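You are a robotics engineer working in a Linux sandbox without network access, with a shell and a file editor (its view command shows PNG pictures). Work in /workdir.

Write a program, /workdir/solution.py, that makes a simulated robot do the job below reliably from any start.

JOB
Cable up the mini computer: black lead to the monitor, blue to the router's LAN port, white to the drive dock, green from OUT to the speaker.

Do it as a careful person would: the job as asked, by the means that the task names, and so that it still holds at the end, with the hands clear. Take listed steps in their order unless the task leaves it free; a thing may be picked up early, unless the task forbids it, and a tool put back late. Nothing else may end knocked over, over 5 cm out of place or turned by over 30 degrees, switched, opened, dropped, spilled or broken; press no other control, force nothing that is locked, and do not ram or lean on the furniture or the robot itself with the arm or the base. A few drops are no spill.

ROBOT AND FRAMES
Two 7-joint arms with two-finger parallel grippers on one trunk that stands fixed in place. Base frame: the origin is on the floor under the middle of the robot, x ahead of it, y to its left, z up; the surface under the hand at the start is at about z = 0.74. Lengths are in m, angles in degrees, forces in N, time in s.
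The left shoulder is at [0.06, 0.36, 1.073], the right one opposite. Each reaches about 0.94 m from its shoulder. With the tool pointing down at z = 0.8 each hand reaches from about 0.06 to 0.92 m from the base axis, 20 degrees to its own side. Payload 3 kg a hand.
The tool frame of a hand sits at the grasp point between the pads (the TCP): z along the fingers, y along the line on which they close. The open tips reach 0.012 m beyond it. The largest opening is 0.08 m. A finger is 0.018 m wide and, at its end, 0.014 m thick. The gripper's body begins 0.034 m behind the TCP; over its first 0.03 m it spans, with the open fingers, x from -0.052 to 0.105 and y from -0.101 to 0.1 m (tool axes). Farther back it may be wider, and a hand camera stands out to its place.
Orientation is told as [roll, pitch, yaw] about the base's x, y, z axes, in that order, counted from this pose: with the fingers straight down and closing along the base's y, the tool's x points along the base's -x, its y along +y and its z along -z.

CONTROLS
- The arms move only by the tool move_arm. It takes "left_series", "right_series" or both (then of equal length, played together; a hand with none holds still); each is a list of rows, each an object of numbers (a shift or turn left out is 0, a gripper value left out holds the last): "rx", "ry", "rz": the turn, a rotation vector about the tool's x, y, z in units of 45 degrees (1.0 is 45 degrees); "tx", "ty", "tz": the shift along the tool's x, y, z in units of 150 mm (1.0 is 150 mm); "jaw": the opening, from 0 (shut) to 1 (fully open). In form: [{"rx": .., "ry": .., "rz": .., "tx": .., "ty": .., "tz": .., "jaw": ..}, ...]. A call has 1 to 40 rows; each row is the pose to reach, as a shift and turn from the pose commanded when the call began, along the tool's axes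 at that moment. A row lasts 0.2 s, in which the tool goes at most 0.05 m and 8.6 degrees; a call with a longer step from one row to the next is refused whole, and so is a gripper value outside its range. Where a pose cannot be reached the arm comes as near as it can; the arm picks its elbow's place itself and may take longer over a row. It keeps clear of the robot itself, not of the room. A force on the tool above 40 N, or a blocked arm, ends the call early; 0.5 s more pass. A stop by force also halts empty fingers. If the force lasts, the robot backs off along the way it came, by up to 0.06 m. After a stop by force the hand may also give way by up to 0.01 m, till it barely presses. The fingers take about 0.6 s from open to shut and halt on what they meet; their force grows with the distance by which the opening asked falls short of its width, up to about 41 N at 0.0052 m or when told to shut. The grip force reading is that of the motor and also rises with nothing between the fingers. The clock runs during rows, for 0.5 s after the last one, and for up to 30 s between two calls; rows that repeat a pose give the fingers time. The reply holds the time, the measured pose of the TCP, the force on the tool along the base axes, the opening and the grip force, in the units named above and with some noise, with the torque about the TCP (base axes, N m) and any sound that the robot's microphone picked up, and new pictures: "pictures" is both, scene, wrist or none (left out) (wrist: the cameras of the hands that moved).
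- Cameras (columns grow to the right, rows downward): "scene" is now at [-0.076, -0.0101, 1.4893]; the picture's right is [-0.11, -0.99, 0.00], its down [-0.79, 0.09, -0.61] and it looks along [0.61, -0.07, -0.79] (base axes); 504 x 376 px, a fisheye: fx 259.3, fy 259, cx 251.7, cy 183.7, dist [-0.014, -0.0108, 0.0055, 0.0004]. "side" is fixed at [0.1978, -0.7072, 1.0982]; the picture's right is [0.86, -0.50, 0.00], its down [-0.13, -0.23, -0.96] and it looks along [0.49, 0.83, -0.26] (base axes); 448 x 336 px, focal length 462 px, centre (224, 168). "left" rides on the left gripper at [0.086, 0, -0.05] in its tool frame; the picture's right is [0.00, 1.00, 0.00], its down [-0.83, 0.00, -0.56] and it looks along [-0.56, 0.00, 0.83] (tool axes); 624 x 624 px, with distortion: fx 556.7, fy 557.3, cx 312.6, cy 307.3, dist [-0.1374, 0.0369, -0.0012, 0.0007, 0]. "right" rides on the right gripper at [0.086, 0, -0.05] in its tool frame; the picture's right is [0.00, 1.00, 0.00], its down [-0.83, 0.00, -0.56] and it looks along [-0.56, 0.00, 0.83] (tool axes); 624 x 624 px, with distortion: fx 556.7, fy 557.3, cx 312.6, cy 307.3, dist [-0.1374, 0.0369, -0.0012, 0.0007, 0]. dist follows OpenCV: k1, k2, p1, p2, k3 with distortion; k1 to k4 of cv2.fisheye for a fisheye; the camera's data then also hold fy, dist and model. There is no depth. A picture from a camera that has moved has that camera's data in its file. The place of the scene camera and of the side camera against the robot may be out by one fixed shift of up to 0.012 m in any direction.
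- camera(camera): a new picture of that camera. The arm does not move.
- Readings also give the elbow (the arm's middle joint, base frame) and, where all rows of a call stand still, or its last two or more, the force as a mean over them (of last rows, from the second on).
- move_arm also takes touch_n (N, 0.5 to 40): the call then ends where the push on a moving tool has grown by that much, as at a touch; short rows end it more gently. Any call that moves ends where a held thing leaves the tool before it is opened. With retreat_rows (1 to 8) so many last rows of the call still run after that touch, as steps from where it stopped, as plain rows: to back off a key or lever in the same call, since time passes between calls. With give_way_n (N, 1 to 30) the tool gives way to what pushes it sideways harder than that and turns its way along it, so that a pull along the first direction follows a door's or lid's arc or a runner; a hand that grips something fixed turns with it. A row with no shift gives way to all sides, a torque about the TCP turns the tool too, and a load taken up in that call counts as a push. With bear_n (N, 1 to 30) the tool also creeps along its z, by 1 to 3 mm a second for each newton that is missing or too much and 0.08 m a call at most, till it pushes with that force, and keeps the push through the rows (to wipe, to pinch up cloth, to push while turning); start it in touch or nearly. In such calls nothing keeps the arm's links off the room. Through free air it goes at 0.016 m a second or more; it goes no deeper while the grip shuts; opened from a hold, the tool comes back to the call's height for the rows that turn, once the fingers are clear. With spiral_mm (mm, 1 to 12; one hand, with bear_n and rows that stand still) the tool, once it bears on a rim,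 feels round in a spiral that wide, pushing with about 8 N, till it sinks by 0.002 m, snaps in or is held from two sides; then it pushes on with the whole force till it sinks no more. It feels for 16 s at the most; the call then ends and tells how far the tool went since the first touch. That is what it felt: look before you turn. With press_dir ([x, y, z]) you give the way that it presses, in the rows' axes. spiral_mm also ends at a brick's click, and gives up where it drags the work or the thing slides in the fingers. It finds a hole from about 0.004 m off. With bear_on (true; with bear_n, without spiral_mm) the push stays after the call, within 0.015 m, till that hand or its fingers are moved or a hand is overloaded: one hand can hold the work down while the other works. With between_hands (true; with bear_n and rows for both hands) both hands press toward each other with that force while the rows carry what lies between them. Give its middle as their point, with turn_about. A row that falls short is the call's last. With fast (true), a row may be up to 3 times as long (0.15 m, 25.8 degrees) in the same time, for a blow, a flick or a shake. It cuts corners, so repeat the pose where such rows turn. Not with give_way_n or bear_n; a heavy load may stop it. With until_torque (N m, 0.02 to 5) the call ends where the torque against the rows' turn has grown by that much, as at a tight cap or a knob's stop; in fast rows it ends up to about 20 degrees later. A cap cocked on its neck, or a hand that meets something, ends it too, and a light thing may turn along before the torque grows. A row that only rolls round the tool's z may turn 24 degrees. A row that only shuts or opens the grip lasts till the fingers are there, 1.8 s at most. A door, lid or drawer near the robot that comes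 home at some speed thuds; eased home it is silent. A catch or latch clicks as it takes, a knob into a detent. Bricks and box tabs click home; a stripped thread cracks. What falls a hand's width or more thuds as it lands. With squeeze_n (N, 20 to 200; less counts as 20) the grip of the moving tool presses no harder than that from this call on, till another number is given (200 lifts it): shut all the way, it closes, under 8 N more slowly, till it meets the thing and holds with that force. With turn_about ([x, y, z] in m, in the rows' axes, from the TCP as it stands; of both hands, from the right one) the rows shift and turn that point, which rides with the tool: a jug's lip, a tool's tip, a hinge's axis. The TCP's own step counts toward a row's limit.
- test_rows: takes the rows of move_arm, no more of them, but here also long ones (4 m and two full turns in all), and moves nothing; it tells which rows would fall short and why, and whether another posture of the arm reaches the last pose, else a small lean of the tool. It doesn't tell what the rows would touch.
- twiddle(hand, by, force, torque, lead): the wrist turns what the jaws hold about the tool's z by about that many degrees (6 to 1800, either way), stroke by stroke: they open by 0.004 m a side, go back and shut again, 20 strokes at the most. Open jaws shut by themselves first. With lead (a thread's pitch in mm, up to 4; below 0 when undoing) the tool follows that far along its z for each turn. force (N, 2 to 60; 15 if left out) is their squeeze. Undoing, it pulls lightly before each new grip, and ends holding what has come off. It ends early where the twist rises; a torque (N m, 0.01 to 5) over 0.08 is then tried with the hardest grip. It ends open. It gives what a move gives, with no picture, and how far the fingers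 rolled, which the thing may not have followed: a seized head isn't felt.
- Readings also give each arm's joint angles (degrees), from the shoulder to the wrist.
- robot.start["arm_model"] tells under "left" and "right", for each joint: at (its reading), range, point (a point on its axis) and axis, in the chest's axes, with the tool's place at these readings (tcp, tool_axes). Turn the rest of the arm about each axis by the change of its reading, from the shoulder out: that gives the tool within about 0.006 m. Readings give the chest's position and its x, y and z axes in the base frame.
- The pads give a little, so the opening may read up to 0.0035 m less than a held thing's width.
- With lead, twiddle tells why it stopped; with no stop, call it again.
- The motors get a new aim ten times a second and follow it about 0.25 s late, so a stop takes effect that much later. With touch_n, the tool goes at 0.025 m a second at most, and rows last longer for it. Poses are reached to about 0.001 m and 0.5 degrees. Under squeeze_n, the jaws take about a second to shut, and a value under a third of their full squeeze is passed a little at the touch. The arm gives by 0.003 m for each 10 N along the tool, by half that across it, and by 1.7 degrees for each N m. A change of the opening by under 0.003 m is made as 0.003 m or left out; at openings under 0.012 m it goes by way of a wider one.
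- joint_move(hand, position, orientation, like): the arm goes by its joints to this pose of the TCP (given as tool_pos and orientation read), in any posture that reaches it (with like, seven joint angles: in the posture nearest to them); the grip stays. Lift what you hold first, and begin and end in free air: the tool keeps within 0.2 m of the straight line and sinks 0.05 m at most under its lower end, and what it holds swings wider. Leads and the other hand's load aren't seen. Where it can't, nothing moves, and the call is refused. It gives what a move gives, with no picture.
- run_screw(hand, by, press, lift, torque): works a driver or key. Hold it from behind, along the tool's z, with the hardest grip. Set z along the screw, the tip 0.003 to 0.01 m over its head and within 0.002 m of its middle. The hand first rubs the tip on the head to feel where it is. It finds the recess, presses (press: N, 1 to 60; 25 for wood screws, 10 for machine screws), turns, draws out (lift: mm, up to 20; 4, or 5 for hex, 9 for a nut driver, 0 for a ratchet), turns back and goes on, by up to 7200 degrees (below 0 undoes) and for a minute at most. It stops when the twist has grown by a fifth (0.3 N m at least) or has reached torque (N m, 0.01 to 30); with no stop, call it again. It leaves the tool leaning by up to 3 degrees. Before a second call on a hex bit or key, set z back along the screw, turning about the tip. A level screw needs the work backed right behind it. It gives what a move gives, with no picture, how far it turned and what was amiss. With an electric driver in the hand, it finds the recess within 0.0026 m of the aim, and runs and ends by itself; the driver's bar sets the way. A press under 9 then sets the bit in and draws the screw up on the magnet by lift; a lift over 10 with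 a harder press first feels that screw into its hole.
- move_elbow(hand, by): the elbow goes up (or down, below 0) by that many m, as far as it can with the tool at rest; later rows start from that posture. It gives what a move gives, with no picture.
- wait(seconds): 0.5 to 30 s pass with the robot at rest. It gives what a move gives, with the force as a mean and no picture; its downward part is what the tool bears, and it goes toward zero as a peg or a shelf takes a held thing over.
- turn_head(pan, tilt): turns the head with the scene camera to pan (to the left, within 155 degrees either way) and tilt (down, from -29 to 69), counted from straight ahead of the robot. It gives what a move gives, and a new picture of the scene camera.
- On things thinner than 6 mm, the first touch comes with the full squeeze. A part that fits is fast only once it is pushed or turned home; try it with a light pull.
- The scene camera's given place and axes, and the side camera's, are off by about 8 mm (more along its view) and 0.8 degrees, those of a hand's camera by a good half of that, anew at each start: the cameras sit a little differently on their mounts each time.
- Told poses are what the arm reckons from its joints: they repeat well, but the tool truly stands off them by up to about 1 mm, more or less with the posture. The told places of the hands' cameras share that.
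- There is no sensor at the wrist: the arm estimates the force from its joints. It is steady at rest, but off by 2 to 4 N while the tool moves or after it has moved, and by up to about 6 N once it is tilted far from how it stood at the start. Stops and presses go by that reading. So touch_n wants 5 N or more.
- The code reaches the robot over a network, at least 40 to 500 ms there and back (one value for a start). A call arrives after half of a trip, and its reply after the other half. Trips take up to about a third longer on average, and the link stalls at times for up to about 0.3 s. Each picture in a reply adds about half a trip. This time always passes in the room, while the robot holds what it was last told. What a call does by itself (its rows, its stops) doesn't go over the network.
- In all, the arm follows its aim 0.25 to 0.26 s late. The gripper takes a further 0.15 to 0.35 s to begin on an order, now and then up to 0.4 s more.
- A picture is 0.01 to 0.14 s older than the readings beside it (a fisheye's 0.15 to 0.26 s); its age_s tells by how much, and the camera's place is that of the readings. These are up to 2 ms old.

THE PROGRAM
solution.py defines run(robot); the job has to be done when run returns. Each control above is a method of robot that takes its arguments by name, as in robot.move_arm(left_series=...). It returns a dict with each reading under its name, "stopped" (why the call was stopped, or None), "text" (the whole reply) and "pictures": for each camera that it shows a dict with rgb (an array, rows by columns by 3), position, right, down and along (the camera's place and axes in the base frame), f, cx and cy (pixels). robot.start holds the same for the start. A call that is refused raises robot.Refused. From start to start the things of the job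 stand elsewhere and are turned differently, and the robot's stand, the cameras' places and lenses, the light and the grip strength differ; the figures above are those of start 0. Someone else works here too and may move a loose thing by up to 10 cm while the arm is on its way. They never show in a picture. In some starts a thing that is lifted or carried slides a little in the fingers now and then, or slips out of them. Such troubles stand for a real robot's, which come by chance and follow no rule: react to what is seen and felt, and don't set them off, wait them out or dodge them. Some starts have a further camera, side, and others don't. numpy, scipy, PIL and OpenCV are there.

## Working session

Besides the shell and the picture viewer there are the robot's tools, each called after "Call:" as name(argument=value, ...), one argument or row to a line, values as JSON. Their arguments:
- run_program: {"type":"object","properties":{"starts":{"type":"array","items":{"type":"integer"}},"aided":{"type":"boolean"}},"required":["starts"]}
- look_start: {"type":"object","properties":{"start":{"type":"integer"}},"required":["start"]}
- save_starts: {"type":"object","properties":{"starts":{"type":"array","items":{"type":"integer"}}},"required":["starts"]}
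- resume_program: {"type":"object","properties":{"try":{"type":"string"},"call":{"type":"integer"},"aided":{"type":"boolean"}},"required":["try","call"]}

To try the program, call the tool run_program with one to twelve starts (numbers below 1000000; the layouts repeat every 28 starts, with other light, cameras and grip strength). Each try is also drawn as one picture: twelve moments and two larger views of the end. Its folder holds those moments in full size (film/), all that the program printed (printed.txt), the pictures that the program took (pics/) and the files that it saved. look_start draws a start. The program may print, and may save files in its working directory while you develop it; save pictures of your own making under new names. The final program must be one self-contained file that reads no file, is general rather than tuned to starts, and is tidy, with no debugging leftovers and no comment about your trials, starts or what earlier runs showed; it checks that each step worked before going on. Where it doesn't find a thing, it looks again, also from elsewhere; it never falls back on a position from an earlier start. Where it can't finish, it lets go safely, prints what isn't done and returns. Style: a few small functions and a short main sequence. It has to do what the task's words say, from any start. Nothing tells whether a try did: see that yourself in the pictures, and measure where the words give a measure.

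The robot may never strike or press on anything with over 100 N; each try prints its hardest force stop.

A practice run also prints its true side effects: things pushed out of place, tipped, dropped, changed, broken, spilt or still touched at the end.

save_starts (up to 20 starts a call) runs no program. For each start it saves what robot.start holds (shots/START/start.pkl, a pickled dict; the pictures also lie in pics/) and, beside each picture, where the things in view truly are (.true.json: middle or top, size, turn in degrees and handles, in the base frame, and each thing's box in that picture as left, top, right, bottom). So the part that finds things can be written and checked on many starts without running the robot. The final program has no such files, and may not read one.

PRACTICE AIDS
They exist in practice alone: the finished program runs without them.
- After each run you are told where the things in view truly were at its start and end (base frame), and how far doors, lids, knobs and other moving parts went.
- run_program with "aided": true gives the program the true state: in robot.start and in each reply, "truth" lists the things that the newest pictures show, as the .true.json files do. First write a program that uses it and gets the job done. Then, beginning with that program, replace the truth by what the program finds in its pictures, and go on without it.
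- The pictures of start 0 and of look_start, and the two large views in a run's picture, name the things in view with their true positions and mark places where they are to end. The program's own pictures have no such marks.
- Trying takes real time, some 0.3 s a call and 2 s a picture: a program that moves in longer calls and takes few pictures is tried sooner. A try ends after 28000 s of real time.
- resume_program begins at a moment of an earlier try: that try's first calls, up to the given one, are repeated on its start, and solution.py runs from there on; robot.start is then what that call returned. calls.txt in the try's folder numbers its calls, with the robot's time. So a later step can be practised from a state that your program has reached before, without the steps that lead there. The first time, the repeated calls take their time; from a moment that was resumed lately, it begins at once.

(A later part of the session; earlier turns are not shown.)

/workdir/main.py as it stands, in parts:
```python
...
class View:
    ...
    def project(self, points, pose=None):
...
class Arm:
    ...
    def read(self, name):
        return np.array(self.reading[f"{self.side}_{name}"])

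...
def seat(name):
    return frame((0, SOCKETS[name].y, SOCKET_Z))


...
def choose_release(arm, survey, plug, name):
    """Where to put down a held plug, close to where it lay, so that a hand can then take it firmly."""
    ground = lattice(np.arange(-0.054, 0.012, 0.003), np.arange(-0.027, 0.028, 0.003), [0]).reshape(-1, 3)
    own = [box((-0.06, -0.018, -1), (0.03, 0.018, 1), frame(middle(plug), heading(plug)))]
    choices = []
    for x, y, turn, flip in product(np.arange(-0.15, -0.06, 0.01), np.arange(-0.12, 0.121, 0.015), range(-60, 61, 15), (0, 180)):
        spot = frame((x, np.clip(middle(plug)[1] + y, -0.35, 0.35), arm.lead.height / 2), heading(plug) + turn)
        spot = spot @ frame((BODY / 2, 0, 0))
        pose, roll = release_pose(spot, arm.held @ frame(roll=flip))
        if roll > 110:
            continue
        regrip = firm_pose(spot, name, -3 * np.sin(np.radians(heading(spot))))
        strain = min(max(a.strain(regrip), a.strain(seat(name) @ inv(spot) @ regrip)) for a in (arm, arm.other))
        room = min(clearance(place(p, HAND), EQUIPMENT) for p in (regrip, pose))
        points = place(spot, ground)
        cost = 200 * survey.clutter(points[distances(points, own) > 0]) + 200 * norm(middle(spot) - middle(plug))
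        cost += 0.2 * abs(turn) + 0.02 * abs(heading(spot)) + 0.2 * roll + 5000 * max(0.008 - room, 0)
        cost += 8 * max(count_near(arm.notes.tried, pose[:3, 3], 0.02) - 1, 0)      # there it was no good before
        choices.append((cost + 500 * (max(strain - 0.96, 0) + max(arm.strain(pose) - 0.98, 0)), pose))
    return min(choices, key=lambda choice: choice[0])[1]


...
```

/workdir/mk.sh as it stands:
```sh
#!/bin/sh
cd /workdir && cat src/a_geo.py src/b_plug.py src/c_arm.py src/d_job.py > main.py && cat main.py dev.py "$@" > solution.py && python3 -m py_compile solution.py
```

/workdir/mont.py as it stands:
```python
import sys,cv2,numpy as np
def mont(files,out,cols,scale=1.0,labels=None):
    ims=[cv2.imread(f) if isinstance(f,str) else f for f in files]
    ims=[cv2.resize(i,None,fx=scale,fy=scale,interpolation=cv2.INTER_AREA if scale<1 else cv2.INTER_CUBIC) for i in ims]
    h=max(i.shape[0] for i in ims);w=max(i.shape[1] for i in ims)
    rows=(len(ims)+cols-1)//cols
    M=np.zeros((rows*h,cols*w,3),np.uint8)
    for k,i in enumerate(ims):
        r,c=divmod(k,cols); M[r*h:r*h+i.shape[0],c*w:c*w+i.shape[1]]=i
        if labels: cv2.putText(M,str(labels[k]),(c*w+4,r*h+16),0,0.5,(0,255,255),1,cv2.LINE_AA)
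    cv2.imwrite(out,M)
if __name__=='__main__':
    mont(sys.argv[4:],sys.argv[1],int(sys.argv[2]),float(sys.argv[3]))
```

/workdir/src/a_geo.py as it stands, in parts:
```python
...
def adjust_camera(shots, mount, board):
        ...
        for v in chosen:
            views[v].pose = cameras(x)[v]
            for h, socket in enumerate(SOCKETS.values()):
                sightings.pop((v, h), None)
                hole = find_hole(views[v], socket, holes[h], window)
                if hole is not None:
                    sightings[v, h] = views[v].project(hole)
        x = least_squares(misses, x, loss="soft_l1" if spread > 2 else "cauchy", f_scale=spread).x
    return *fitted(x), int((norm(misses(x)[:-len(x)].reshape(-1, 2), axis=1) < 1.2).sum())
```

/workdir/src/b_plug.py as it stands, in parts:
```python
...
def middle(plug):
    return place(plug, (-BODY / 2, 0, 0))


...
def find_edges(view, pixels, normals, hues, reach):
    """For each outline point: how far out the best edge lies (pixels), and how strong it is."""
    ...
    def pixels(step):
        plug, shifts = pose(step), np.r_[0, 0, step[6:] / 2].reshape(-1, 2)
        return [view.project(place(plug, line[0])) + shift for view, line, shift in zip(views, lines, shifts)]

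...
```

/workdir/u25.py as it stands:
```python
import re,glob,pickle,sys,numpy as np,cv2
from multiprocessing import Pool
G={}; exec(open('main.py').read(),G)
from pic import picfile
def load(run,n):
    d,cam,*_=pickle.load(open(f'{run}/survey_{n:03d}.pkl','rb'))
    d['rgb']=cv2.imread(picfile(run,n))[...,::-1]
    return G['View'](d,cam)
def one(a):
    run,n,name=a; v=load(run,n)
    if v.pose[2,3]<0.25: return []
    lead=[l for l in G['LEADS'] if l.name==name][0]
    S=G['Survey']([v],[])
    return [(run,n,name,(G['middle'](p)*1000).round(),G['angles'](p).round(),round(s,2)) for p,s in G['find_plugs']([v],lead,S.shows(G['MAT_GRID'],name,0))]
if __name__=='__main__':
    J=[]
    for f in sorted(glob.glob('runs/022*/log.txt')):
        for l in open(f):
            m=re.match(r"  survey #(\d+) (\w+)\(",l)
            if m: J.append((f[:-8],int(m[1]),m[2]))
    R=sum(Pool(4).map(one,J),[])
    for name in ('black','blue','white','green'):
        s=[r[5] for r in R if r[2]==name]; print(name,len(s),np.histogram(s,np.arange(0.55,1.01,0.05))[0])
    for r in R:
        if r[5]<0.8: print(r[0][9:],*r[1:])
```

View /workdir/v/a.png

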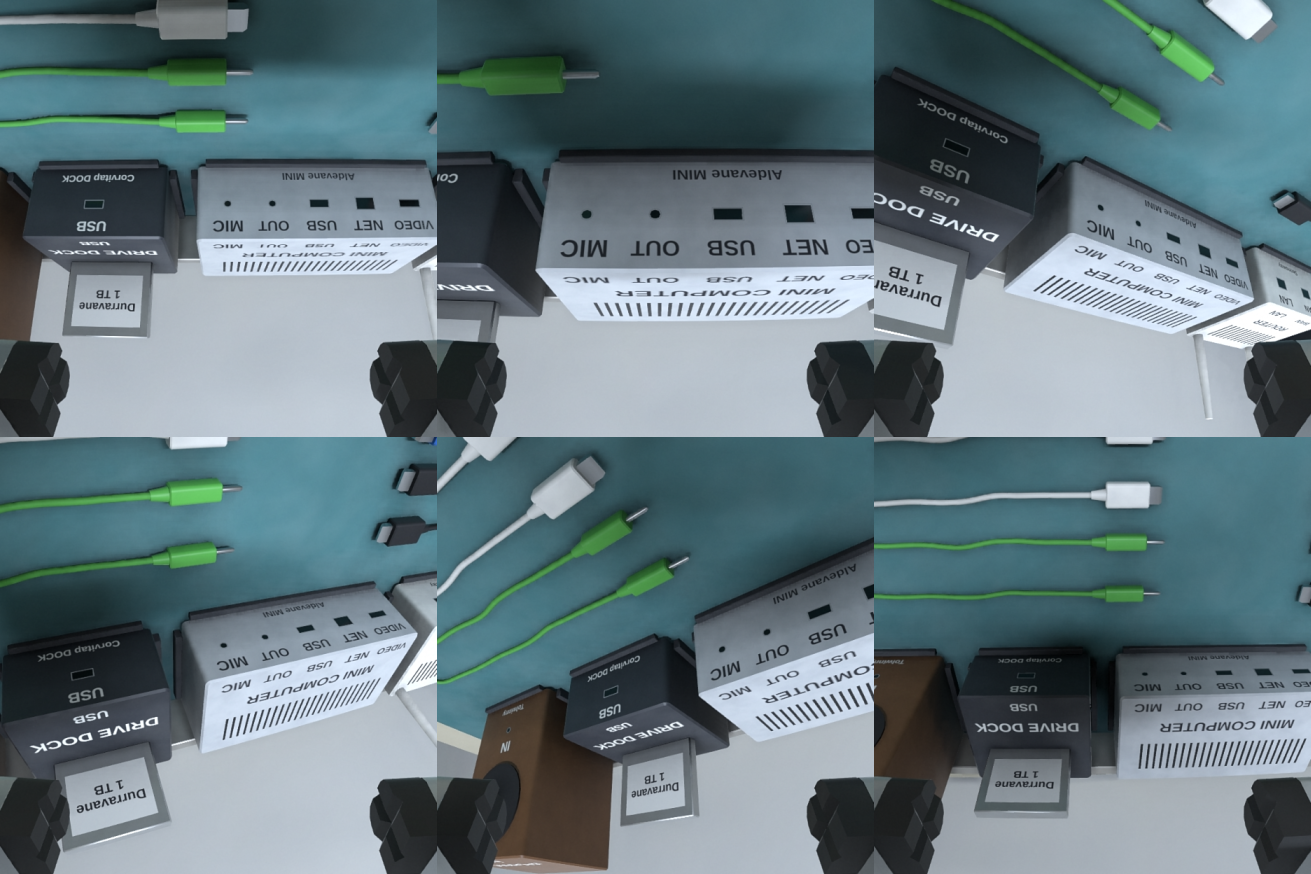

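```bash
cd /workdir && sed -i 's/axis=1) < 1.2).sum())/axis=1) < 2).sum())/' src/a_geo.py && grep -n "< 2).sum" src/a_geo.py; for r in 3027 3126 3131; do grep -n -B8 -A4 'since the first touch' runs/024_start$r/log.txt | sed 's/stopped in row 3 ([a-z]* hand): //; s/; the commanded pose is now the measured one//' | cut -c1-260 | grep -E 'fit hand|see_in_hand|TOUCH|first touch|push_home'; echo; done; for f in runs/0[12]*/log.txt; do echo "$(echo $f | cut -c6-8) $(grep -c '= push_home' $f) $(grep -c 'first touch' $f)"; done | awk '{a[$1]+=$2;b[$1]+=$3} END{for(k in a) print k,a[k],b[k]}' | sort
```

```text
221:    return *fitted(x), int((norm(misses(x)[:-len(x)].reshape(-1, 2), axis=1) < 2).sum())
374-  fit hand #325 change (0.1 0.4 -0.2 | 3.5 2.0 -0.0) score 0.81 (first 0.81 of 1)
375-  = see_in_hand (19.9 0.3 -27.2 | -2.6 31.9 -0.2)
379-   #329 t=636 r 21 (-33.5 -294.6 45.2 | 2.3 -31.9 -1.1) F [-1.5  2.5 -1.8] gap 9.7 22 TOUCH  j [24 -8 93 52]
380:   #330 t=645 r 3 (-27.6 -295.5 47.0 | 1.4 -31.5 1.4) F [-2.1 -0.3 -2.1] gap 10.0  it sank and bears again, or is held from two sides ['the right tool went since the first touch: [0.0056, -0.0011, 0.0016]', 'heard: snap'] j [22 -6 92 48]
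383-  = push_home (True, 'SNAP', '(2.0 0.5 -0.1 | -1.2 0.4 1.9)')

409-  fit hand #350 change (-1.4 0.6 1.1 | -3.3 1.7 0.2) score 0.94 (first 0.94 of 1)
410-  = see_in_hand (16.3 0.6 -13.0 | -2.2 16.7 0.2)
414-   #354 t=593 l 22 (-23.2 -36.9 42.1 | 2.4 -16.2 -0.5) F [-1.   1.2 -1.1] gap 10.1 22 TOUCH  j [19  2 76 30]
415:   #355 t=601 l 3 (-17.6 -36.1 43.2 | 2.7 -13.9 -1.8) F [-3.1  2.3  1.9] gap 10.1  it sank and bears again, or is held from two sides ['the left tool went since the first touch: [0.0055, 0.0004, 0.0013]', 'heard: snap'] j [18  3 72 27]
418-  = push_home (True, 'SNAP', '(-0.8 0.3 0.5 | 0.4 2.7 -0.9)')

214-  fit hand #190 change (-0.8 -0.6 0.6 | 1.3 -2.6 -0.2) score 0.89 (first 0.89 of 1)
215-  = see_in_hand (16.8 -0.6 -12.6 | 1.2 12.4 -0.3)
219-   #194 t=332 l 20 (-26.4 140.6 41.4 | -1.3 -11.6 0.6) F [-2.2 -0.2 -0.2] gap 14.1 28 TOUCH  j [14  1 95 20]
220:   #195 t=343 l 3 (-26.0 141.3 41.7 | -2.6 -11.3 -0.8) F [-2.3 -0.3  0.8] gap 14.1  it sank and bears again, or is held from two sides ['the left tool went since the first touch: [0.0003, 0.0009, 0.0002]'] j [12  3 95 16]
223-  = push_home (True, 'NO-SNAP', '(-9.1 0.4 -0.6 | -1.5 1.1 -1.6)')
331-  fit hand #282 change (-1.6 -0.5 0.1 | 0.2 -1.1 -0.2) score 0.88 (first 0.88 of 1)
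332-  = see_in_hand (15.9 -0.5 -12.9 | 0.2 13.9 -0.2)
336-   #286 t=512 l 20 (-23.6 32.7 41.9 | 0.0 -13.3 -0.1) F [-1.2 -0.4  0.1] gap 14.1 28 TOUCH  j [20  4 84 34]
337:   #287 t=519 l 3 (-18.3 32.2 43.2 | 1.0 -10.5 -0.4) F [-1.9 -0.1  0.1] gap 14.1  it sank and bears again, or is held from two sides ['the left tool went since the first touch: [0.0056, -0.0001, 0.0016]', 'heard: snap'] j [19  4 79 32]
340-  = push_home (True, 'SNAP', '(-1.0 -0.0 -0.0 | 1.2 3.2 -0.3)')

010 0 0
011 8 0
012 0 0
013 0 4
014 0 0
015 0 24
016 17 2
017 48 3
018 65 3
020 48 1
021 67 3
022 64 2
024 66 6
```

```bash
cd /workdir && python3 mont.py v/b.png 4 0.9 runs/024_start3027/hand_325.jpg runs/024_start3126/hand_350.jpg runs/024_start3131/hand_190.jpg runs/024_start3131/hand_282.jpg
```

```text
(no output)
```

View /workdir/v/b.png

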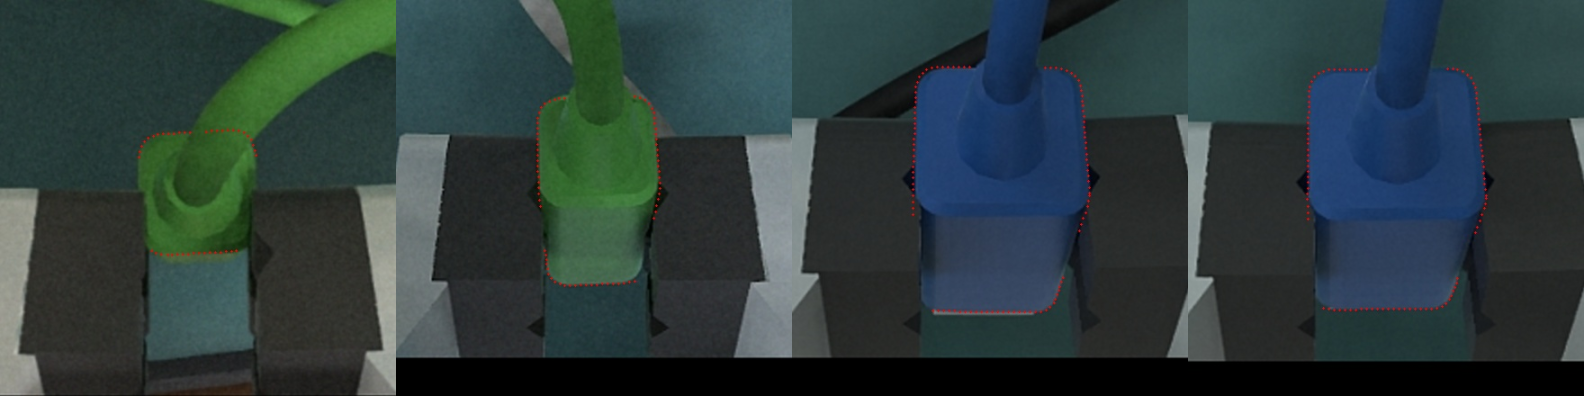

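```bash
cd /workdir && sed -i 's/      # there it was no good before/      # not the same spot over and over/' src/c_arm.py && ./mk.sh && awk 'length>125{print FILENAME":"FNR": "length": "$0}' src/*.py; python3 -m pyflakes main.py 2>&1 | head; grep -n '#' main.py | grep -v '# -----' | sed 's/.*#/#/'; python3 - <<'E'
import ast,re
s=open('/workdir/main.py').read(); t=ast.parse(s)
names=[n.name for n in ast.walk(t) if isinstance(n,(ast.FunctionDef,ast.ClassDef))]+[x.id for n in t.body if isinstance(n,ast.Assign) for a in n.targets for x in ast.walk(a) if isinstance(x,ast.Name)]
print('unused',[n for n in names if len(re.findall(r'\b'+n+r'\b',s))<2])
print(sorted(((n.end_lineno-n.lineno+1,n.name) for n in ast.walk(t) if isinstance(n,ast.FunctionDef)),reverse=True)[:8])
E
```

```text
src/b_plug.py:102: 126:         out, strength = np.hstack([find_edges(view, at, *line[1:], reach) for view, at, line in zip(views, pixels(x), lines)])
src/b_plug.py:147: 126:         return np.all([map_coordinates(masks[name], np.moveaxis(view.project(points)[..., ::-1], -1, 0), order=0, cval=unseen)
src/c_arm.py:330: 129:     for x, y, turn, flip in product(np.arange(-0.15, -0.06, 0.01), np.arange(-0.12, 0.121, 0.015), range(-60, 61, 15), (0, 180)):
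src/d_job.py:25: 131:                 choices.append((doubts + 0.5 * (not grasp.firm) + norm(middle(plug) - seat(name)[:3, 3]) / 2, grasp, plug, survey))
python3.13: No module named pyflakes
# height 0: a round hole
# nose: length, width, height; hue: the weights of log red, green and blue that set the plug off from the mat
# y from, y to, height
# against beige instead of teal
# how far a guessed pose may be off: along x, y, z and about x, y, z
# its sides mirror the mat, so that only its top shows
# the change of pose, then a small shift for each further view
# faint: where a plug fits so poorly that it may be a bend in a cord
# far too large: the floor or a device
# tried last
# the gripper's body
# the box on its far side
# the camera
# the cradles' lips
# screen, aerials, drive
# the sockets that a plug was pushed into, and by which arm
# those in which it was heard to snap home, and how deep it first looked
# how often the plug in each socket was pushed again
# places where a plug seemed to lie but could not be taken
# places where the fingers were sent to take a plug
# where a loose plug last left the fingers
# the lead in the fingers, and its plug's pose in the tool frame
# firm: good for plugging in, not just for shifting
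# not the same spot over and over
# the jaws have turned it into line
# handling one lead may unplug another: go round until nothing needs doing
unused []
[(33, 'adjust_camera'), (29, 'fit_plug'), (26, 'choose_grasp'), (25, 'outline'), (23, 'find_lie'), (20, 'search'), (20, 'find_plugs'), (20, 'connect')]
```

```bash
cd /workdir && python3 - <<'E'
def sub(p,old,new):
    s=open(p).read(); assert s.count(old)==1,(p,old); open(p,'w').write(s.replace(old,new))
B,C,D='src/b_plug.py','src/c_arm.py','src/d_job.py'
sub(B,"""        out, strength = np.hstack([find_edges(view, at, *line[1:], reach) for view, at, line in zip(views, pixels(x), lines)])
""","""        out, strength = np.hstack([find_edges(view, at, *line[1:], reach)
                                   for view, at, line in zip(views, pixels(x), lines)])
""")
sub(B,"""        return np.all([map_coordinates(masks[name], np.moveaxis(view.project(points)[..., ::-1], -1, 0), order=0, cval=unseen)
                       for view, masks in zip(self.views, self.masks)], axis=0)
""","""        pixels = [np.moveaxis(view.project(points)[..., ::-1], -1, 0) for view in self.views]
        return np.all([map_coordinates(masks[name], at, order=0, cval=unseen)
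                       for at, masks in zip(pixels, self.masks)], axis=0)
""")
sub(C,"""    for x, y, turn, flip in product(np.arange(-0.15, -0.06, 0.01), np.arange(-0.12, 0.121, 0.015), range(-60, 61, 15), (0, 180)):
""","""    for x, y, turn, flip in product(np.arange(-0.15, -0.06, 0.01), np.arange(-0.12, 0.121, 0.015),
                                    range(-60, 61, 15), (0, 180)):
""")
sub(D,"""                choices.append((doubts + 0.5 * (not grasp.firm) + norm(middle(plug) - seat(name)[:3, 3]) / 2, grasp, plug, survey))
""","""                cost = doubts + 0.5 * (not grasp.firm) + norm(middle(plug) - seat(name)[:3, 3]) / 2
                choices.append((cost, grasp, plug, survey))
""")
E
./mk.sh && OMP_NUM_THREADS=1 python3 u25.py | head -4 && OMP_NUM_THREADS=1 timeout 500 python3 mock.py main.py '[0,17]' '[0]' && cp main.py solution.py && cp main.py old/main_025.py && md5sum solution.py && grep -n -E "open\(|pickle|truth|log\(" solution.py; python3 -c "print([(s,s%28) for s in (5012,5014,5017,5022,5024,5028,5029,5032,5035,5036,5037,5039)])"
```

```text
black 54 [ 2  0  1  1  1  5  4 11 29]
blue 40 [ 0  0  1  6  1  1  0  1 30]
white 26 [ 0  0  1  0  0  0  0  0 25]
green 58 [ 8  5  0  0  1  1  2  0 41]
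 0/0 margin   48 (calibrate ) R -0.40 j5  -71 (l calibrate ) j6 -17 swingroom 114 calls 291 elb 0 
17/0 margin   85 (calibrate ) R -0.38 j5  -65 (l calibrate ) j6 -9 swingroom 117 calls 306 elb 0 
3241a5188392a8c475a5d23436e01a91  solution.py
115:        self.colour = np.log(np.asarray(picture["rgb"], np.float32) + 12)
[(5012, 0), (5014, 2), (5017, 5), (5022, 10), (5024, 12), (5028, 16), (5029, 17), (5032, 20), (5035, 23), (5036, 24), (5037, 25), (5039, 27)]
```

Call:
run_program(
  starts=[5012,5014,5017,5022,5024,5028,5029,5032,5035,5036,5037,5039],
)

```text
start 5012: the program ran to its end; ended at 524 s after 323 calls; force stops 0; side effects: none; picture: runs/025_start5012/film.png
truly, at the start (base frame, m): black lead middle [0.673, 0.22, 0.749]; black plug middle [0.689, 0.075, 0.752], turned 178.0 degrees; black plug middle [0.647, 0.076, 0.752], turned 178.0 degrees; blue lead middle [0.597, 0.222, 0.749]; blue plug middle [0.613, 0.075, 0.753], turned 178.0 degrees; blue plug middle [0.571, 0.077, 0.753], turned 178.0 degrees; white lead middle [0.582, -0.227, 0.748]; white plug middle [0.608, -0.084, 0.751], turned -2.0 degrees; white plug middle [0.566, -0.082, 0.751], turned -2.0 degrees; green lead middle [0.658, -0.23, 0.748]; green plug middle [0.684, -0.084, 0.751], turned -2.0 degrees; green plug middle [0.642, -0.082, 0.751], turned -2.0 degrees; speaker middle [0.786, -0.304, 0.821], turned -92.0 degrees; drive dock middle [0.79, -0.174, 0.807], turned -92.0 degrees; door lever middle [0.389, 0.572, 1.021], turned to -0.0 degrees (shut 0.0, open 40.0); mini computer middle [0.795, -0.009, 0.777], turned -92.0 degrees
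truly, at the end (base frame, m): black lead middle [0.632, 0.186, 0.761]; black plug middle [0.737, 0.059, 0.78], turned -95.0 degrees; black plug middle [0.745, 0.305, 0.78], turned -90.0 degrees; blue lead middle [0.601, 0.106, 0.757]; blue plug middle [0.741, 0.133, 0.78], turned -92.0 degrees; blue plug middle [0.738, 0.025, 0.78], turned -94.0 degrees; white lead middle [0.598, -0.108, 0.759]; white plug middle [0.729, -0.172, 0.78], turned -92.0 degrees; white plug middle [0.736, -0.01, 0.78], turned -91.0 degrees; green lead middle [0.639, -0.174, 0.764]; green plug middle [0.737, -0.043, 0.78], turned -92.0 degrees; green plug middle [0.728, -0.302, 0.78], turned -92.0 degrees; door lever middle [0.389, 0.572, 1.021], turned to -0.0 degrees (shut 0.0, open 40.0); speaker middle [0.786, -0.304, 0.821], turned -92.0 degrees; small monitor middle [0.806, 0.303, 0.837], turned -92.0 degrees
truly, parts that move: door lever turns from 0 (shut) to 40 (open) degrees: -0 at the start, -0 to -0 on the way, -0 at the end
All four leads are plugged in at both ends.

start 5014: the program ran to its end; ended at 617 s after 325 calls; force stops 0; side effects: none; picture: runs/025_start5014/film.png
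truly, at the start (base frame, m): black lead middle [0.703, 0.307, 0.749]; black plug middle [0.72, 0.162, 0.752], turned 179.0 degrees; black plug middle [0.678, 0.163, 0.752], turned 179.0 degrees; blue lead middle [0.627, 0.309, 0.749]; blue plug middle [0.644, 0.162, 0.753], turned 179.0 degrees; blue plug middle [0.602, 0.163, 0.753], turned 179.0 degrees; white lead middle [0.615, -0.141, 0.748]; white plug middle [0.64, 0.003, 0.751], turned -1.0 degrees; white plug middle [0.598, 0.004, 0.751], turned -1.0 degrees; green lead middle [0.691, -0.143, 0.748]; green plug middle [0.716, 0.004, 0.751], turned -1.0 degrees; green plug middle [0.674, 0.005, 0.751], turned -1.0 degrees; door lever middle [0.389, 0.622, 1.021], turned to -0.0 degrees (shut 0.0, open 40.0); speaker middle [0.82, -0.216, 0.821], turned -91.0 degrees; small monitor middle [0.834, 0.391, 0.837], turned -91.0 degrees; drive dock middle [0.823, -0.086, 0.807], turned -91.0 degrees
truly, at the end (base frame, m): black lead middle [0.662, 0.271, 0.761]; black plug middle [0.769, 0.147, 0.78], turned -93.0 degrees; black plug middle [0.774, 0.392, 0.78], turned -90.0 degrees; blue lead middle [0.63, 0.188, 0.758]; blue plug middle [0.771, 0.22, 0.78], turned -91.0 degrees; blue plug middle [0.769, 0.113, 0.78], turned -94.0 degrees; white lead middle [0.631, -0.022, 0.759]; white plug middle [0.763, -0.084, 0.78], turned -91.0 degrees; white plug middle [0.767, 0.078, 0.78], turned -91.0 degrees; green lead middle [0.671, -0.087, 0.763]; green plug middle [0.769, 0.044, 0.78], turned -91.0 degrees; green plug middle [0.762, -0.214, 0.78], turned -92.0 degrees; door lever middle [0.389, 0.622, 1.021], turned to -0.0 degrees (shut 0.0, open 40.0)
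truly, parts that move: door lever turns from 0 (shut) to 40 (open) degrees: -0 at the start, -0 to -0 on the way, -0 at the end
All four leads are plugged in at both ends.

start 5017: the program ran to its end; ended at 620 s after 323 calls; force stops 0; side effects: none; picture: runs/025_start5017/film.png
truly, at the start (base frame, m): black lead middle [0.706, 0.282, 0.749]; black plug middle [0.729, 0.138, 0.752], turned -179.0 degrees; black plug middle [0.687, 0.137, 0.752], turned -179.0 degrees; blue lead middle [0.63, 0.281, 0.749]; blue plug middle [0.653, 0.135, 0.753], turned -179.0 degrees; blue plug middle [0.611, 0.134, 0.753], turned -179.0 degrees; white lead middle [0.636, -0.169, 0.748]; white plug middle [0.656, -0.024, 0.751], turned 1.0 degrees; white plug middle [0.614, -0.025, 0.751], turned 1.0 degrees; green lead middle [0.712, -0.168, 0.748]; green plug middle [0.731, -0.021, 0.751], turned 1.0 degrees; green plug middle [0.69, -0.021, 0.751], turned 1.0 degrees; speaker middle [0.844, -0.236, 0.821], turned -89.0 degrees; drive dock middle [0.842, -0.106, 0.807], turned -89.0 degrees; router middle [0.837, 0.221, 0.816], turned -89.0 degrees; small monitor middle [0.835, 0.371, 0.837], turned -89.0 degrees
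truly, at the end (base frame, m): black lead middle [0.668, 0.245, 0.76]; black plug middle [0.778, 0.124, 0.78], turned -91.0 degrees; black plug middle [0.775, 0.37, 0.78], turned -88.0 degrees; blue lead middle [0.64, 0.163, 0.758]; blue plug middle [0.779, 0.198, 0.78], turned -89.0 degrees; blue plug middle [0.781, 0.09, 0.78], turned -90.0 degrees; white lead middle [0.646, -0.051, 0.759]; white plug middle [0.781, -0.107, 0.78], turned -89.0 degrees; white plug middle [0.779, 0.055, 0.78], turned -86.0 degrees; green lead middle [0.69, -0.113, 0.764]; green plug middle [0.782, 0.022, 0.78], turned -89.0 degrees; green plug middle [0.785, -0.237, 0.78], turned -89.0 degrees; door lever middle [0.389, 0.622, 1.021], turned to -0.0 degrees (shut 0.0, open 40.0)
truly, parts that move: door lever turns from 0 (shut) to 40 (open) degrees: -0 at the start, -0 to -0 on the way, -0 at the end
All four leads are plugged in at both ends.

start 5022: the program ran to its end; ended at 573 s after 322 calls; force stops 0; side effects: none; picture: runs/025_start5022/film.png
truly, at the start (base frame, m): black lead middle [0.662, 0.249, 0.749]; black plug middle [0.684, 0.105, 0.752], turned -180.0 degrees; black plug middle [0.642, 0.104, 0.752], turned -180.0 degrees; blue lead middle [0.586, 0.248, 0.749]; blue plug middle [0.608, 0.102, 0.753], turned -180.0 degrees; blue plug middle [0.566, 0.102, 0.753], turned -180.0 degrees; white lead middle [0.589, -0.202, 0.748]; white plug middle [0.609, -0.057, 0.751], turned 0.0 degrees; white plug middle [0.567, -0.057, 0.751], turned 0.0 degrees; green lead middle [0.665, -0.201, 0.748]; green plug middle [0.685, -0.054, 0.751], turned 0.0 degrees; green plug middle [0.643, -0.054, 0.751], turned 0.0 degrees; speaker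 middle [0.795, -0.27, 0.821], turned -90.0 degrees; small monitor middle [0.791, 0.337, 0.837], turned -90.0 degrees; drive dock middle [0.794, -0.14, 0.807], turned -90.0 degrees; door lever middle [0.389, 0.572, 1.021], turned to -0.0 degrees (shut 0.0, open 40.0)
truly, at the end (base frame, m): black lead middle [0.621, 0.213, 0.761]; black plug middle [0.733, 0.091, 0.78], turned -92.0 degrees; black plug middle [0.73, 0.336, 0.78], turned -89.0 degrees; blue lead middle [0.595, 0.133, 0.758]; blue plug middle [0.733, 0.165, 0.78], turned -90.0 degrees; blue plug middle [0.735, 0.056, 0.78], turned -90.0 degrees; white lead middle [0.6, -0.083, 0.759]; white plug middle [0.734, -0.141, 0.78], turned -89.0 degrees; white plug middle [0.733, 0.022, 0.78], turned -88.0 degrees; green lead middle [0.642, -0.146, 0.764]; green plug middle [0.735, -0.012, 0.78], turned -90.0 degrees; green plug middle [0.737, -0.27, 0.78], turned -90.0 degrees; door lever middle [0.389, 0.572, 1.021], turned to -0.0 degrees (shut 0.0, open 40.0); small monitor middle [0.791, 0.337, 0.837], turned -90.0 degrees; speaker middle [0.796, -0.27, 0.821], turned -90.0 degrees
truly, parts that move: door lever turns from 0 (shut) to 40 (open) degrees: -0 at the start, -0 to -0 on the way, -0 at the end
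All four leads are plugged in at both ends.

start 5024: the program ran to its end; ended at 739 s after 396 calls; force stops 0; side effects: none; picture: runs/025_start5024/film.png
truly, at the start (base frame, m): black lead middle [0.721, 0.225, 0.749]; black plug middle [0.726, 0.079, 0.752], turned 174.0 degrees; black plug middle [0.684, 0.084, 0.752], turned 174.0 degrees; blue lead middle [0.645, 0.233, 0.749]; blue plug middle [0.65, 0.085, 0.753], turned 174.0 degrees; blue plug middle [0.608, 0.09, 0.753], turned 174.0 degrees; white lead middle [0.595, -0.214, 0.748]; white plug middle [0.632, -0.073, 0.751], turned -6.0 degrees; white plug middle [0.591, -0.068, 0.751], turned -6.0 degrees; green lead middle [0.671, -0.222, 0.748]; green plug middle [0.708, -0.079, 0.751], turned -6.0 degrees; green plug middle [0.667, -0.074, 0.751], turned -6.0 degrees; small monitor middle [0.86, 0.297, 0.837], turned -96.0 degrees; door lever middle [0.389, 0.572, 1.021], turned to -0.0 degrees (shut 0.0, open 40.0); router middle [0.843, 0.148, 0.816], turned -96.0 degrees; speaker middle [0.793, -0.306, 0.821], turned -96.0 degrees
truly, at the end (base frame, m): black lead middle [0.677, 0.192, 0.761]; black plug middle [0.773, 0.059, 0.78], turned -98.0 degrees; black plug middle [0.799, 0.303, 0.78], turned -94.0 degrees; blue lead middle [0.639, 0.113, 0.758]; blue plug middle [0.783, 0.132, 0.78], turned -96.0 degrees; blue plug middle [0.772, 0.025, 0.78], turned -98.0 degrees; white lead middle [0.621, -0.098, 0.759]; white plug middle [0.747, -0.171, 0.78], turned -95.0 degrees; white plug middle [0.766, -0.009, 0.78], turned -94.0 degrees; green lead middle [0.659, -0.166, 0.765]; green plug middle [0.765, -0.043, 0.78], turned -96.0 degrees; green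 plug middle [0.736, -0.3, 0.78], turned -96.0 degrees; door lever middle [0.389, 0.572, 1.021], turned to -0.0 degrees (shut 0.0, open 40.0); speaker middle [0.794, -0.306, 0.821], turned -96.0 degrees
truly, parts that move: door lever turns from 0 (shut) to 40 (open) degrees: -0 at the start, -0 to -0 on the way, -0 at the end
Trying again, green lead to speaker: the green plug did not go in.
All four leads are plugged in at both ends.

start 5028: the program ran to its end; ended at 577 s after 326 calls; force stops 0; side effects: none; picture: runs/025_start5028/film.png
truly, at the start (base frame, m): black lead middle [0.716, 0.276, 0.749]; black plug middle [0.734, 0.131, 0.752], turned 179.0 degrees; black plug middle [0.692, 0.132, 0.752], turned 179.0 degrees; blue lead middle [0.64, 0.277, 0.749]; blue plug middle [0.658, 0.13, 0.753], turned 179.0 degrees; blue plug middle [0.616, 0.131, 0.753], turned 179.0 degrees; white lead middle [0.633, -0.173, 0.748]; white plug middle [0.656, -0.029, 0.751], turned -1.0 degrees; white plug middle [0.614, -0.028, 0.751], turned -1.0 degrees; green lead middle [0.709, -0.174, 0.748]; green plug middle [0.732, -0.027, 0.751], turned -1.0 degrees; green plug middle [0.69, -0.027, 0.751], turned -1.0 degrees; speaker middle [0.838, -0.246, 0.821], turned -91.0 degrees; drive dock middle [0.84, -0.116, 0.807], turned -91.0 degrees; router middle [0.845, 0.211, 0.816], turned -91.0 degrees; small monitor middle [0.847, 0.361, 0.837], turned -91.0 degrees
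truly, at the end (base frame, m): black lead middle [0.675, 0.241, 0.76]; black plug middle [0.783, 0.116, 0.78], turned -94.0 degrees; black plug middle [0.786, 0.361, 0.78], turned -89.0 degrees; blue lead middle [0.644, 0.158, 0.757]; blue plug middle [0.785, 0.19, 0.78], turned -91.0 degrees; blue plug middle [0.784, 0.082, 0.78], turned -92.0 degrees; white lead middle [0.646, -0.053, 0.759]; white plug middle [0.779, -0.115, 0.78], turned -90.0 degrees; white plug middle [0.782, 0.048, 0.78], turned -90.0 degrees; green lead middle [0.688, -0.12, 0.764]; green plug middle [0.784, 0.014, 0.78], turned -90.0 degrees; green plug middle [0.78, -0.245, 0.78], turned -91.0 degrees; door lever middle [0.389, 0.622, 1.021], turned to -0.0 degrees (shut 0.0, open 40.0)
truly, parts that move: door lever turns from 0 (shut) to 40 (open) degrees: -0 at the start, -0 to -0 on the way, -0 at the end
All four leads are plugged in at both ends.

start 5029: the program ran to its end; ended at 516 s after 323 calls; force stops 0; side effects: none; picture: runs/025_start5029/film.png
truly, at the start (base frame, m): black lead middle [0.712, 0.27, 0.749]; black plug middle [0.734, 0.126, 0.752], turned -179.0 degrees; black plug middle [0.692, 0.126, 0.752], turned -180.0 degrees; blue lead middle [0.636, 0.269, 0.749]; blue plug middle [0.658, 0.123, 0.753], turned -180.0 degrees; blue plug middle [0.616, 0.123, 0.753], turned -180.0 degrees; white lead middle [0.639, -0.18, 0.748]; white plug middle [0.659, -0.036, 0.751], turned 0.0 degrees; white plug middle [0.617, -0.036, 0.751], turned 0.0 degrees; green lead middle [0.715, -0.18, 0.748]; green plug middle [0.735, -0.033, 0.751], turned 0.0 degrees; green plug middle [0.693, -0.033, 0.751], turned 0.0 degrees; speaker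 middle [0.846, -0.249, 0.821], turned -90.0 degrees; door lever middle [0.389, 0.622, 1.021], turned to -0.0 degrees (shut 0.0, open 40.0); drive dock middle [0.845, -0.119, 0.807], turned -90.0 degrees
truly, at the end (base frame, m): black lead middle [0.672, 0.233, 0.76]; black plug middle [0.783, 0.112, 0.78], turned -91.0 degrees; black plug middle [0.78, 0.357, 0.78], turned -86.0 degrees; blue lead middle [0.643, 0.15, 0.757]; blue plug middle [0.784, 0.186, 0.78], turned -89.0 degrees; blue plug middle [0.784, 0.078, 0.78], turned -91.0 degrees; white lead middle [0.65, -0.063, 0.759]; white plug middle [0.784, -0.119, 0.78], turned -89.0 degrees; white plug middle [0.783, 0.043, 0.78], turned -86.0 degrees; green lead middle [0.692, -0.125, 0.764]; green plug middle [0.786, 0.01, 0.78], turned -90.0 degrees; green plug middle [0.787, -0.249, 0.78], turned -90.0 degrees; door lever middle [0.389, 0.622, 1.021], turned to -0.0 degrees (shut 0.0, open 40.0)
truly, parts that move: door lever turns from 0 (shut) to 40 (open) degrees: -0 at the start, -0 to -0 on the way, -0 at the end
All four leads are plugged in at both ends.

start 5032: the program ran to its end; ended at 555 s after 336 calls; force stops 0; side effects: none; picture: runs/025_start5032/film.png
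truly, at the start (base frame, m): black lead middle [0.688, 0.213, 0.749]; black plug middle [0.701, 0.068, 0.752], turned 177.0 degrees; black plug middle [0.659, 0.07, 0.752], turned 177.0 degrees; blue lead middle [0.612, 0.217, 0.749]; blue plug middle [0.625, 0.07, 0.753], turned 177.0 degrees; blue plug middle [0.583, 0.073, 0.753], turned 177.0 degrees; white lead middle [0.586, -0.231, 0.748]; white plug middle [0.615, -0.089, 0.751], turned -3.0 degrees; white plug middle [0.574, -0.086, 0.751], turned -3.0 degrees; green lead middle [0.662, -0.236, 0.748]; green plug middle [0.691, -0.09, 0.751], turned -3.0 degrees; green plug middle [0.65, -0.088, 0.751], turned -3.0 degrees; door lever middle [0.389, 0.572, 1.021], turned to -0.0 degrees (shut 0.0, open 40.0); small monitor middle [0.823, 0.293, 0.837], turned -93.0 degrees; router middle [0.814, 0.143, 0.816], turned -93.0 degrees; speaker middle [0.788, -0.313, 0.821], turned -93.0 degrees
truly, at the end (base frame, m): black lead middle [0.646, 0.18, 0.761]; black plug middle [0.749, 0.052, 0.78], turned -97.0 degrees; black plug middle [0.762, 0.296, 0.78], turned -91.0 degrees; blue lead middle [0.612, 0.098, 0.757]; blue plug middle [0.754, 0.125, 0.78], turned -93.0 degrees; blue plug middle [0.748, 0.017, 0.78], turned -94.0 degrees; white lead middle [0.604, -0.113, 0.759]; white plug middle [0.734, -0.181, 0.779], turned -91.0 degrees; white plug middle [0.744, -0.018, 0.78], turned -91.0 degrees; green lead middle [0.645, -0.18, 0.764]; green plug middle [0.745, -0.051, 0.78], turned -93.0 degrees; green plug middle [0.73, -0.31, 0.78], turned -94.0 degrees; door lever middle [0.389, 0.572, 1.021], turned to -0.0 degrees (shut 0.0, open 40.0); speaker middle [0.789, -0.313, 0.821], turned -93.0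 degrees
truly, parts that move: door lever turns from 0 (shut) to 40 (open) degrees: -0 at the start, -0 to -0 on the way, -0 at the end
All four leads are plugged in at both ends.

start 5035: the program ran to its end; ended at 509 s after 321 calls; force stops 0; side effects: none; picture: runs/025_start5035/film.png
truly, at the start (base frame, m): black lead middle [0.7, 0.268, 0.749]; black plug middle [0.722, 0.124, 0.752], turned -179.0 degrees; black plug middle [0.68, 0.124, 0.752], turned -180.0 degrees; blue lead middle [0.624, 0.267, 0.749]; blue plug middle [0.646, 0.121, 0.753], turned -179.0 degrees; blue plug middle [0.604, 0.121, 0.753], turned -180.0 degrees; white lead middle [0.628, -0.182, 0.748]; white plug middle [0.648, -0.038, 0.751], turned 1.0 degrees; white plug middle [0.606, -0.038, 0.751], turned 0.0 degrees; green lead middle [0.704, -0.182, 0.748]; green plug middle [0.724, -0.035, 0.751], turned 1.0 degrees; green plug middle [0.682, -0.035, 0.751], turned 0.0 degrees; small monitor middle [0.829, 0.356, 0.837], turned -89.0 degrees; router middle [0.831, 0.206, 0.816], turned -89.0 degrees; door lever middle [0.389, 0.622, 1.021], turned to -0.0 degrees (shut 0.0, open 40.0); teal job board middle [0.744, 0.044, 0.766], turned -89.0 degrees
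truly, at the end (base frame, m): black lead middle [0.66, 0.231, 0.76]; black plug middle [0.771, 0.11, 0.78], turned -91.0 degrees; black plug middle [0.768, 0.355, 0.78], turned -88.0 degrees; blue lead middle [0.632, 0.149, 0.758]; blue plug middle [0.772, 0.184, 0.78], turned -89.0 degrees; blue plug middle [0.773, 0.076, 0.78], turned -91.0 degrees; white lead middle [0.639, -0.063, 0.759]; white plug middle [0.772, -0.121, 0.78], turned -88.0 degrees; white plug middle [0.772, 0.042, 0.78], turned -89.0 degrees; green lead middle [0.681, -0.127, 0.763]; green plug middle [0.775, 0.008, 0.78], turned -90.0 degrees; green plug middle [0.777, -0.251, 0.78], turned -90.0 degrees; door lever middle [0.389, 0.622, 1.021], turned to -0.0 degrees (shut 0.0, open 40.0)
truly, parts that move: door lever turns from 0 (shut) to 40 (open) degrees: -0 at the start, -0 to -0 on the way, -0 at the end
All four leads are plugged in at both ends.

start 5036: the program ran to its end; ended at 533 s after 322 calls; force stops 0; side effects: none; picture: runs/025_start5036/film.png
truly, at the start (base frame, m): black lead middle [0.72, 0.289, 0.749]; black plug middle [0.729, 0.144, 0.752], turned 175.0 degrees; black plug middle [0.687, 0.147, 0.752], turned 175.0 degrees; blue lead middle [0.645, 0.295, 0.749]; blue plug middle [0.653, 0.148, 0.753], turned 175.0 degrees; blue plug middle [0.612, 0.151, 0.753], turned 175.0 degrees; white lead middle [0.608, -0.153, 0.748]; white plug middle [0.64, -0.011, 0.751], turned -5.0 degrees; white plug middle [0.599, -0.007, 0.751], turned -5.0 degrees; green lead middle [0.683, -0.159, 0.748]; green plug middle [0.716, -0.014, 0.751], turned -5.0 degrees; green plug middle [0.675, -0.011, 0.751], turned -5.0 degrees; speaker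 middle [0.807, -0.24, 0.821], turned -95.0 degrees; door lever middle [0.389, 0.622, 1.021], turned to -0.0 degrees (shut 0.0, open 40.0); drive dock middle [0.818, -0.11, 0.807], turned -95.0 degrees
truly, at the end (base frame, m): black lead middle [0.678, 0.256, 0.761]; black plug middle [0.777, 0.126, 0.78], turned -96.0 degrees; black plug middle [0.796, 0.37, 0.78], turned -94.0 degrees; blue lead middle [0.642, 0.177, 0.758]; blue plug middle [0.784, 0.2, 0.78], turned -95.0 degrees; blue plug middle [0.776, 0.092, 0.78], turned -96.0 degrees; white lead middle [0.629, -0.035, 0.759]; white plug middle [0.757, -0.105, 0.78], turned -93.0 degrees; white plug middle [0.771, 0.058, 0.78], turned -94.0 degrees; green lead middle [0.666, -0.102, 0.764]; green plug middle [0.77, 0.024, 0.78], turned -95.0 degrees; green plug middle [0.75, -0.235, 0.78], turned -95.0 degrees; door lever middle [0.389, 0.622, 1.021], turned to -0.0 degrees (shut 0.0, open 40.0)
truly, parts that move: door lever turns from 0 (shut) to 40 (open) degrees: -0 at the start, -0 to -0 on the way, -0 at the end
All four leads are plugged in at both ends.

start 5037: the program ran to its end; ended at 536 s after 322 calls; force stops 0; side effects: none; picture: runs/025_start5037/film.png
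truly, at the start (base frame, m): black lead middle [0.693, 0.284, 0.749]; black plug middle [0.728, 0.142, 0.752], turned -175.0 degrees; black plug middle [0.686, 0.138, 0.752], turned -175.0 degrees; blue lead middle [0.618, 0.277, 0.749]; blue plug middle [0.652, 0.133, 0.753], turned -175.0 degrees; blue plug middle [0.61, 0.129, 0.753], turned -175.0 degrees; white lead middle [0.66, -0.171, 0.748]; white plug middle [0.667, -0.025, 0.751], turned 5.0 degrees; white plug middle [0.625, -0.029, 0.751], turned 5.0 degrees; green lead middle [0.735, -0.164, 0.748]; green plug middle [0.743, -0.016, 0.751], turned 5.0 degrees; green plug middle [0.701, -0.019, 0.751], turned 5.0 degrees; door lever middle [0.389, 0.622, 1.021], turned to -0.0 degrees (shut 0.0, open 40.0); speaker middle [0.872, -0.221, 0.821], turned -85.0 degrees; drive dock middle [0.859, -0.092, 0.807], turned -85.0 degrees
truly, at the end (base frame, m): black lead middle [0.658, 0.245, 0.761]; black plug middle [0.778, 0.133, 0.78], turned -87.0 degrees; black plug middle [0.754, 0.377, 0.78], turned -83.0 degrees; blue lead middle [0.638, 0.17, 0.758]; blue plug middle [0.772, 0.207, 0.78], turned -85.0 degrees; blue plug middle [0.782, 0.1, 0.78], turned -87.0 degrees; white lead middle [0.66, -0.054, 0.759]; white plug middle [0.799, -0.098, 0.78], turned -83.0 degrees; white plug middle [0.784, 0.064, 0.78], turned -81.0 degrees; green lead middle [0.708, -0.112, 0.764]; green plug middle [0.789, 0.031, 0.78], turned -84.0 degrees; green plug middle [0.813, -0.227, 0.78], turned -85.0 degrees; door lever middle [0.389, 0.622, 1.021], turned to -0.0 degrees (shut 0.0, open 40.0)
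truly, parts that move: door lever turns from 0 (shut) to 40 (open) degrees: -0 at the start, -0 to -0 on the way, -0 at the end
All four leads are plugged in at both ends.

start 5039: the program ran to its end; ended at 661 s after 323 calls; force stops 0; side effects: none; picture: runs/025_start5039/film.png
truly, at the start (base frame, m): black lead middle [0.686, 0.308, 0.749]; black plug middle [0.701, 0.163, 0.752], turned 177.0 degrees; black plug middle [0.659, 0.165, 0.752], turned 177.0 degrees; blue lead middle [0.61, 0.312, 0.749]; blue plug middle [0.625, 0.165, 0.753], turned 177.0 degrees; blue plug middle [0.583, 0.167, 0.753], turned 177.0 degrees; white lead middle [0.59, -0.138, 0.748]; white plug middle [0.618, 0.006, 0.751], turned -3.0 degrees; white plug middle [0.576, 0.008, 0.751], turned -3.0 degrees; green lead middle [0.666, -0.141, 0.748]; green plug middle [0.694, 0.005, 0.751], turned -3.0 degrees; green plug middle [0.652, 0.007, 0.751], turned -3.0 degrees; speaker middle [0.793, -0.217, 0.821], turned -93.0 degrees; drive dock middle [0.799, -0.087, 0.807], turned -93.0 degrees; door lever middle [0.389, 0.622, 1.021], turned to -0.0 degrees (shut 0.0, open 40.0); small monitor middle [0.82, 0.39, 0.837], turned -93.0 degrees
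truly, at the end (base frame, m): black lead middle [0.646, 0.274, 0.761]; black plug middle [0.749, 0.147, 0.78], turned -93.0 degrees; black plug middle [0.76, 0.392, 0.78], turned -91.0 degrees; blue lead middle [0.613, 0.193, 0.758]; blue plug middle [0.754, 0.221, 0.78], turned -93.0 degrees; blue plug middle [0.75, 0.113, 0.78], turned -93.0 degrees; white lead middle [0.607, -0.018, 0.759]; white plug middle [0.738, -0.085, 0.78], turned -92.0 degrees; white plug middle [0.746, 0.079, 0.78], turned -93.0 degrees; green lead middle [0.648, -0.085, 0.764]; green plug middle [0.747, 0.045, 0.78], turned -93.0 degrees; green plug middle [0.735, -0.214, 0.78], turned -93.0 degrees; door lever middle [0.389, 0.622, 1.021], turned to -0.0 degrees (shut 0.0, open 40.0)
truly, parts that move: door lever turns from 0 (shut) to 40 (open) degrees: -0 at the start, -0 to -0 on the way, -0 at the end
All four leads are plugged in at both ends.
```

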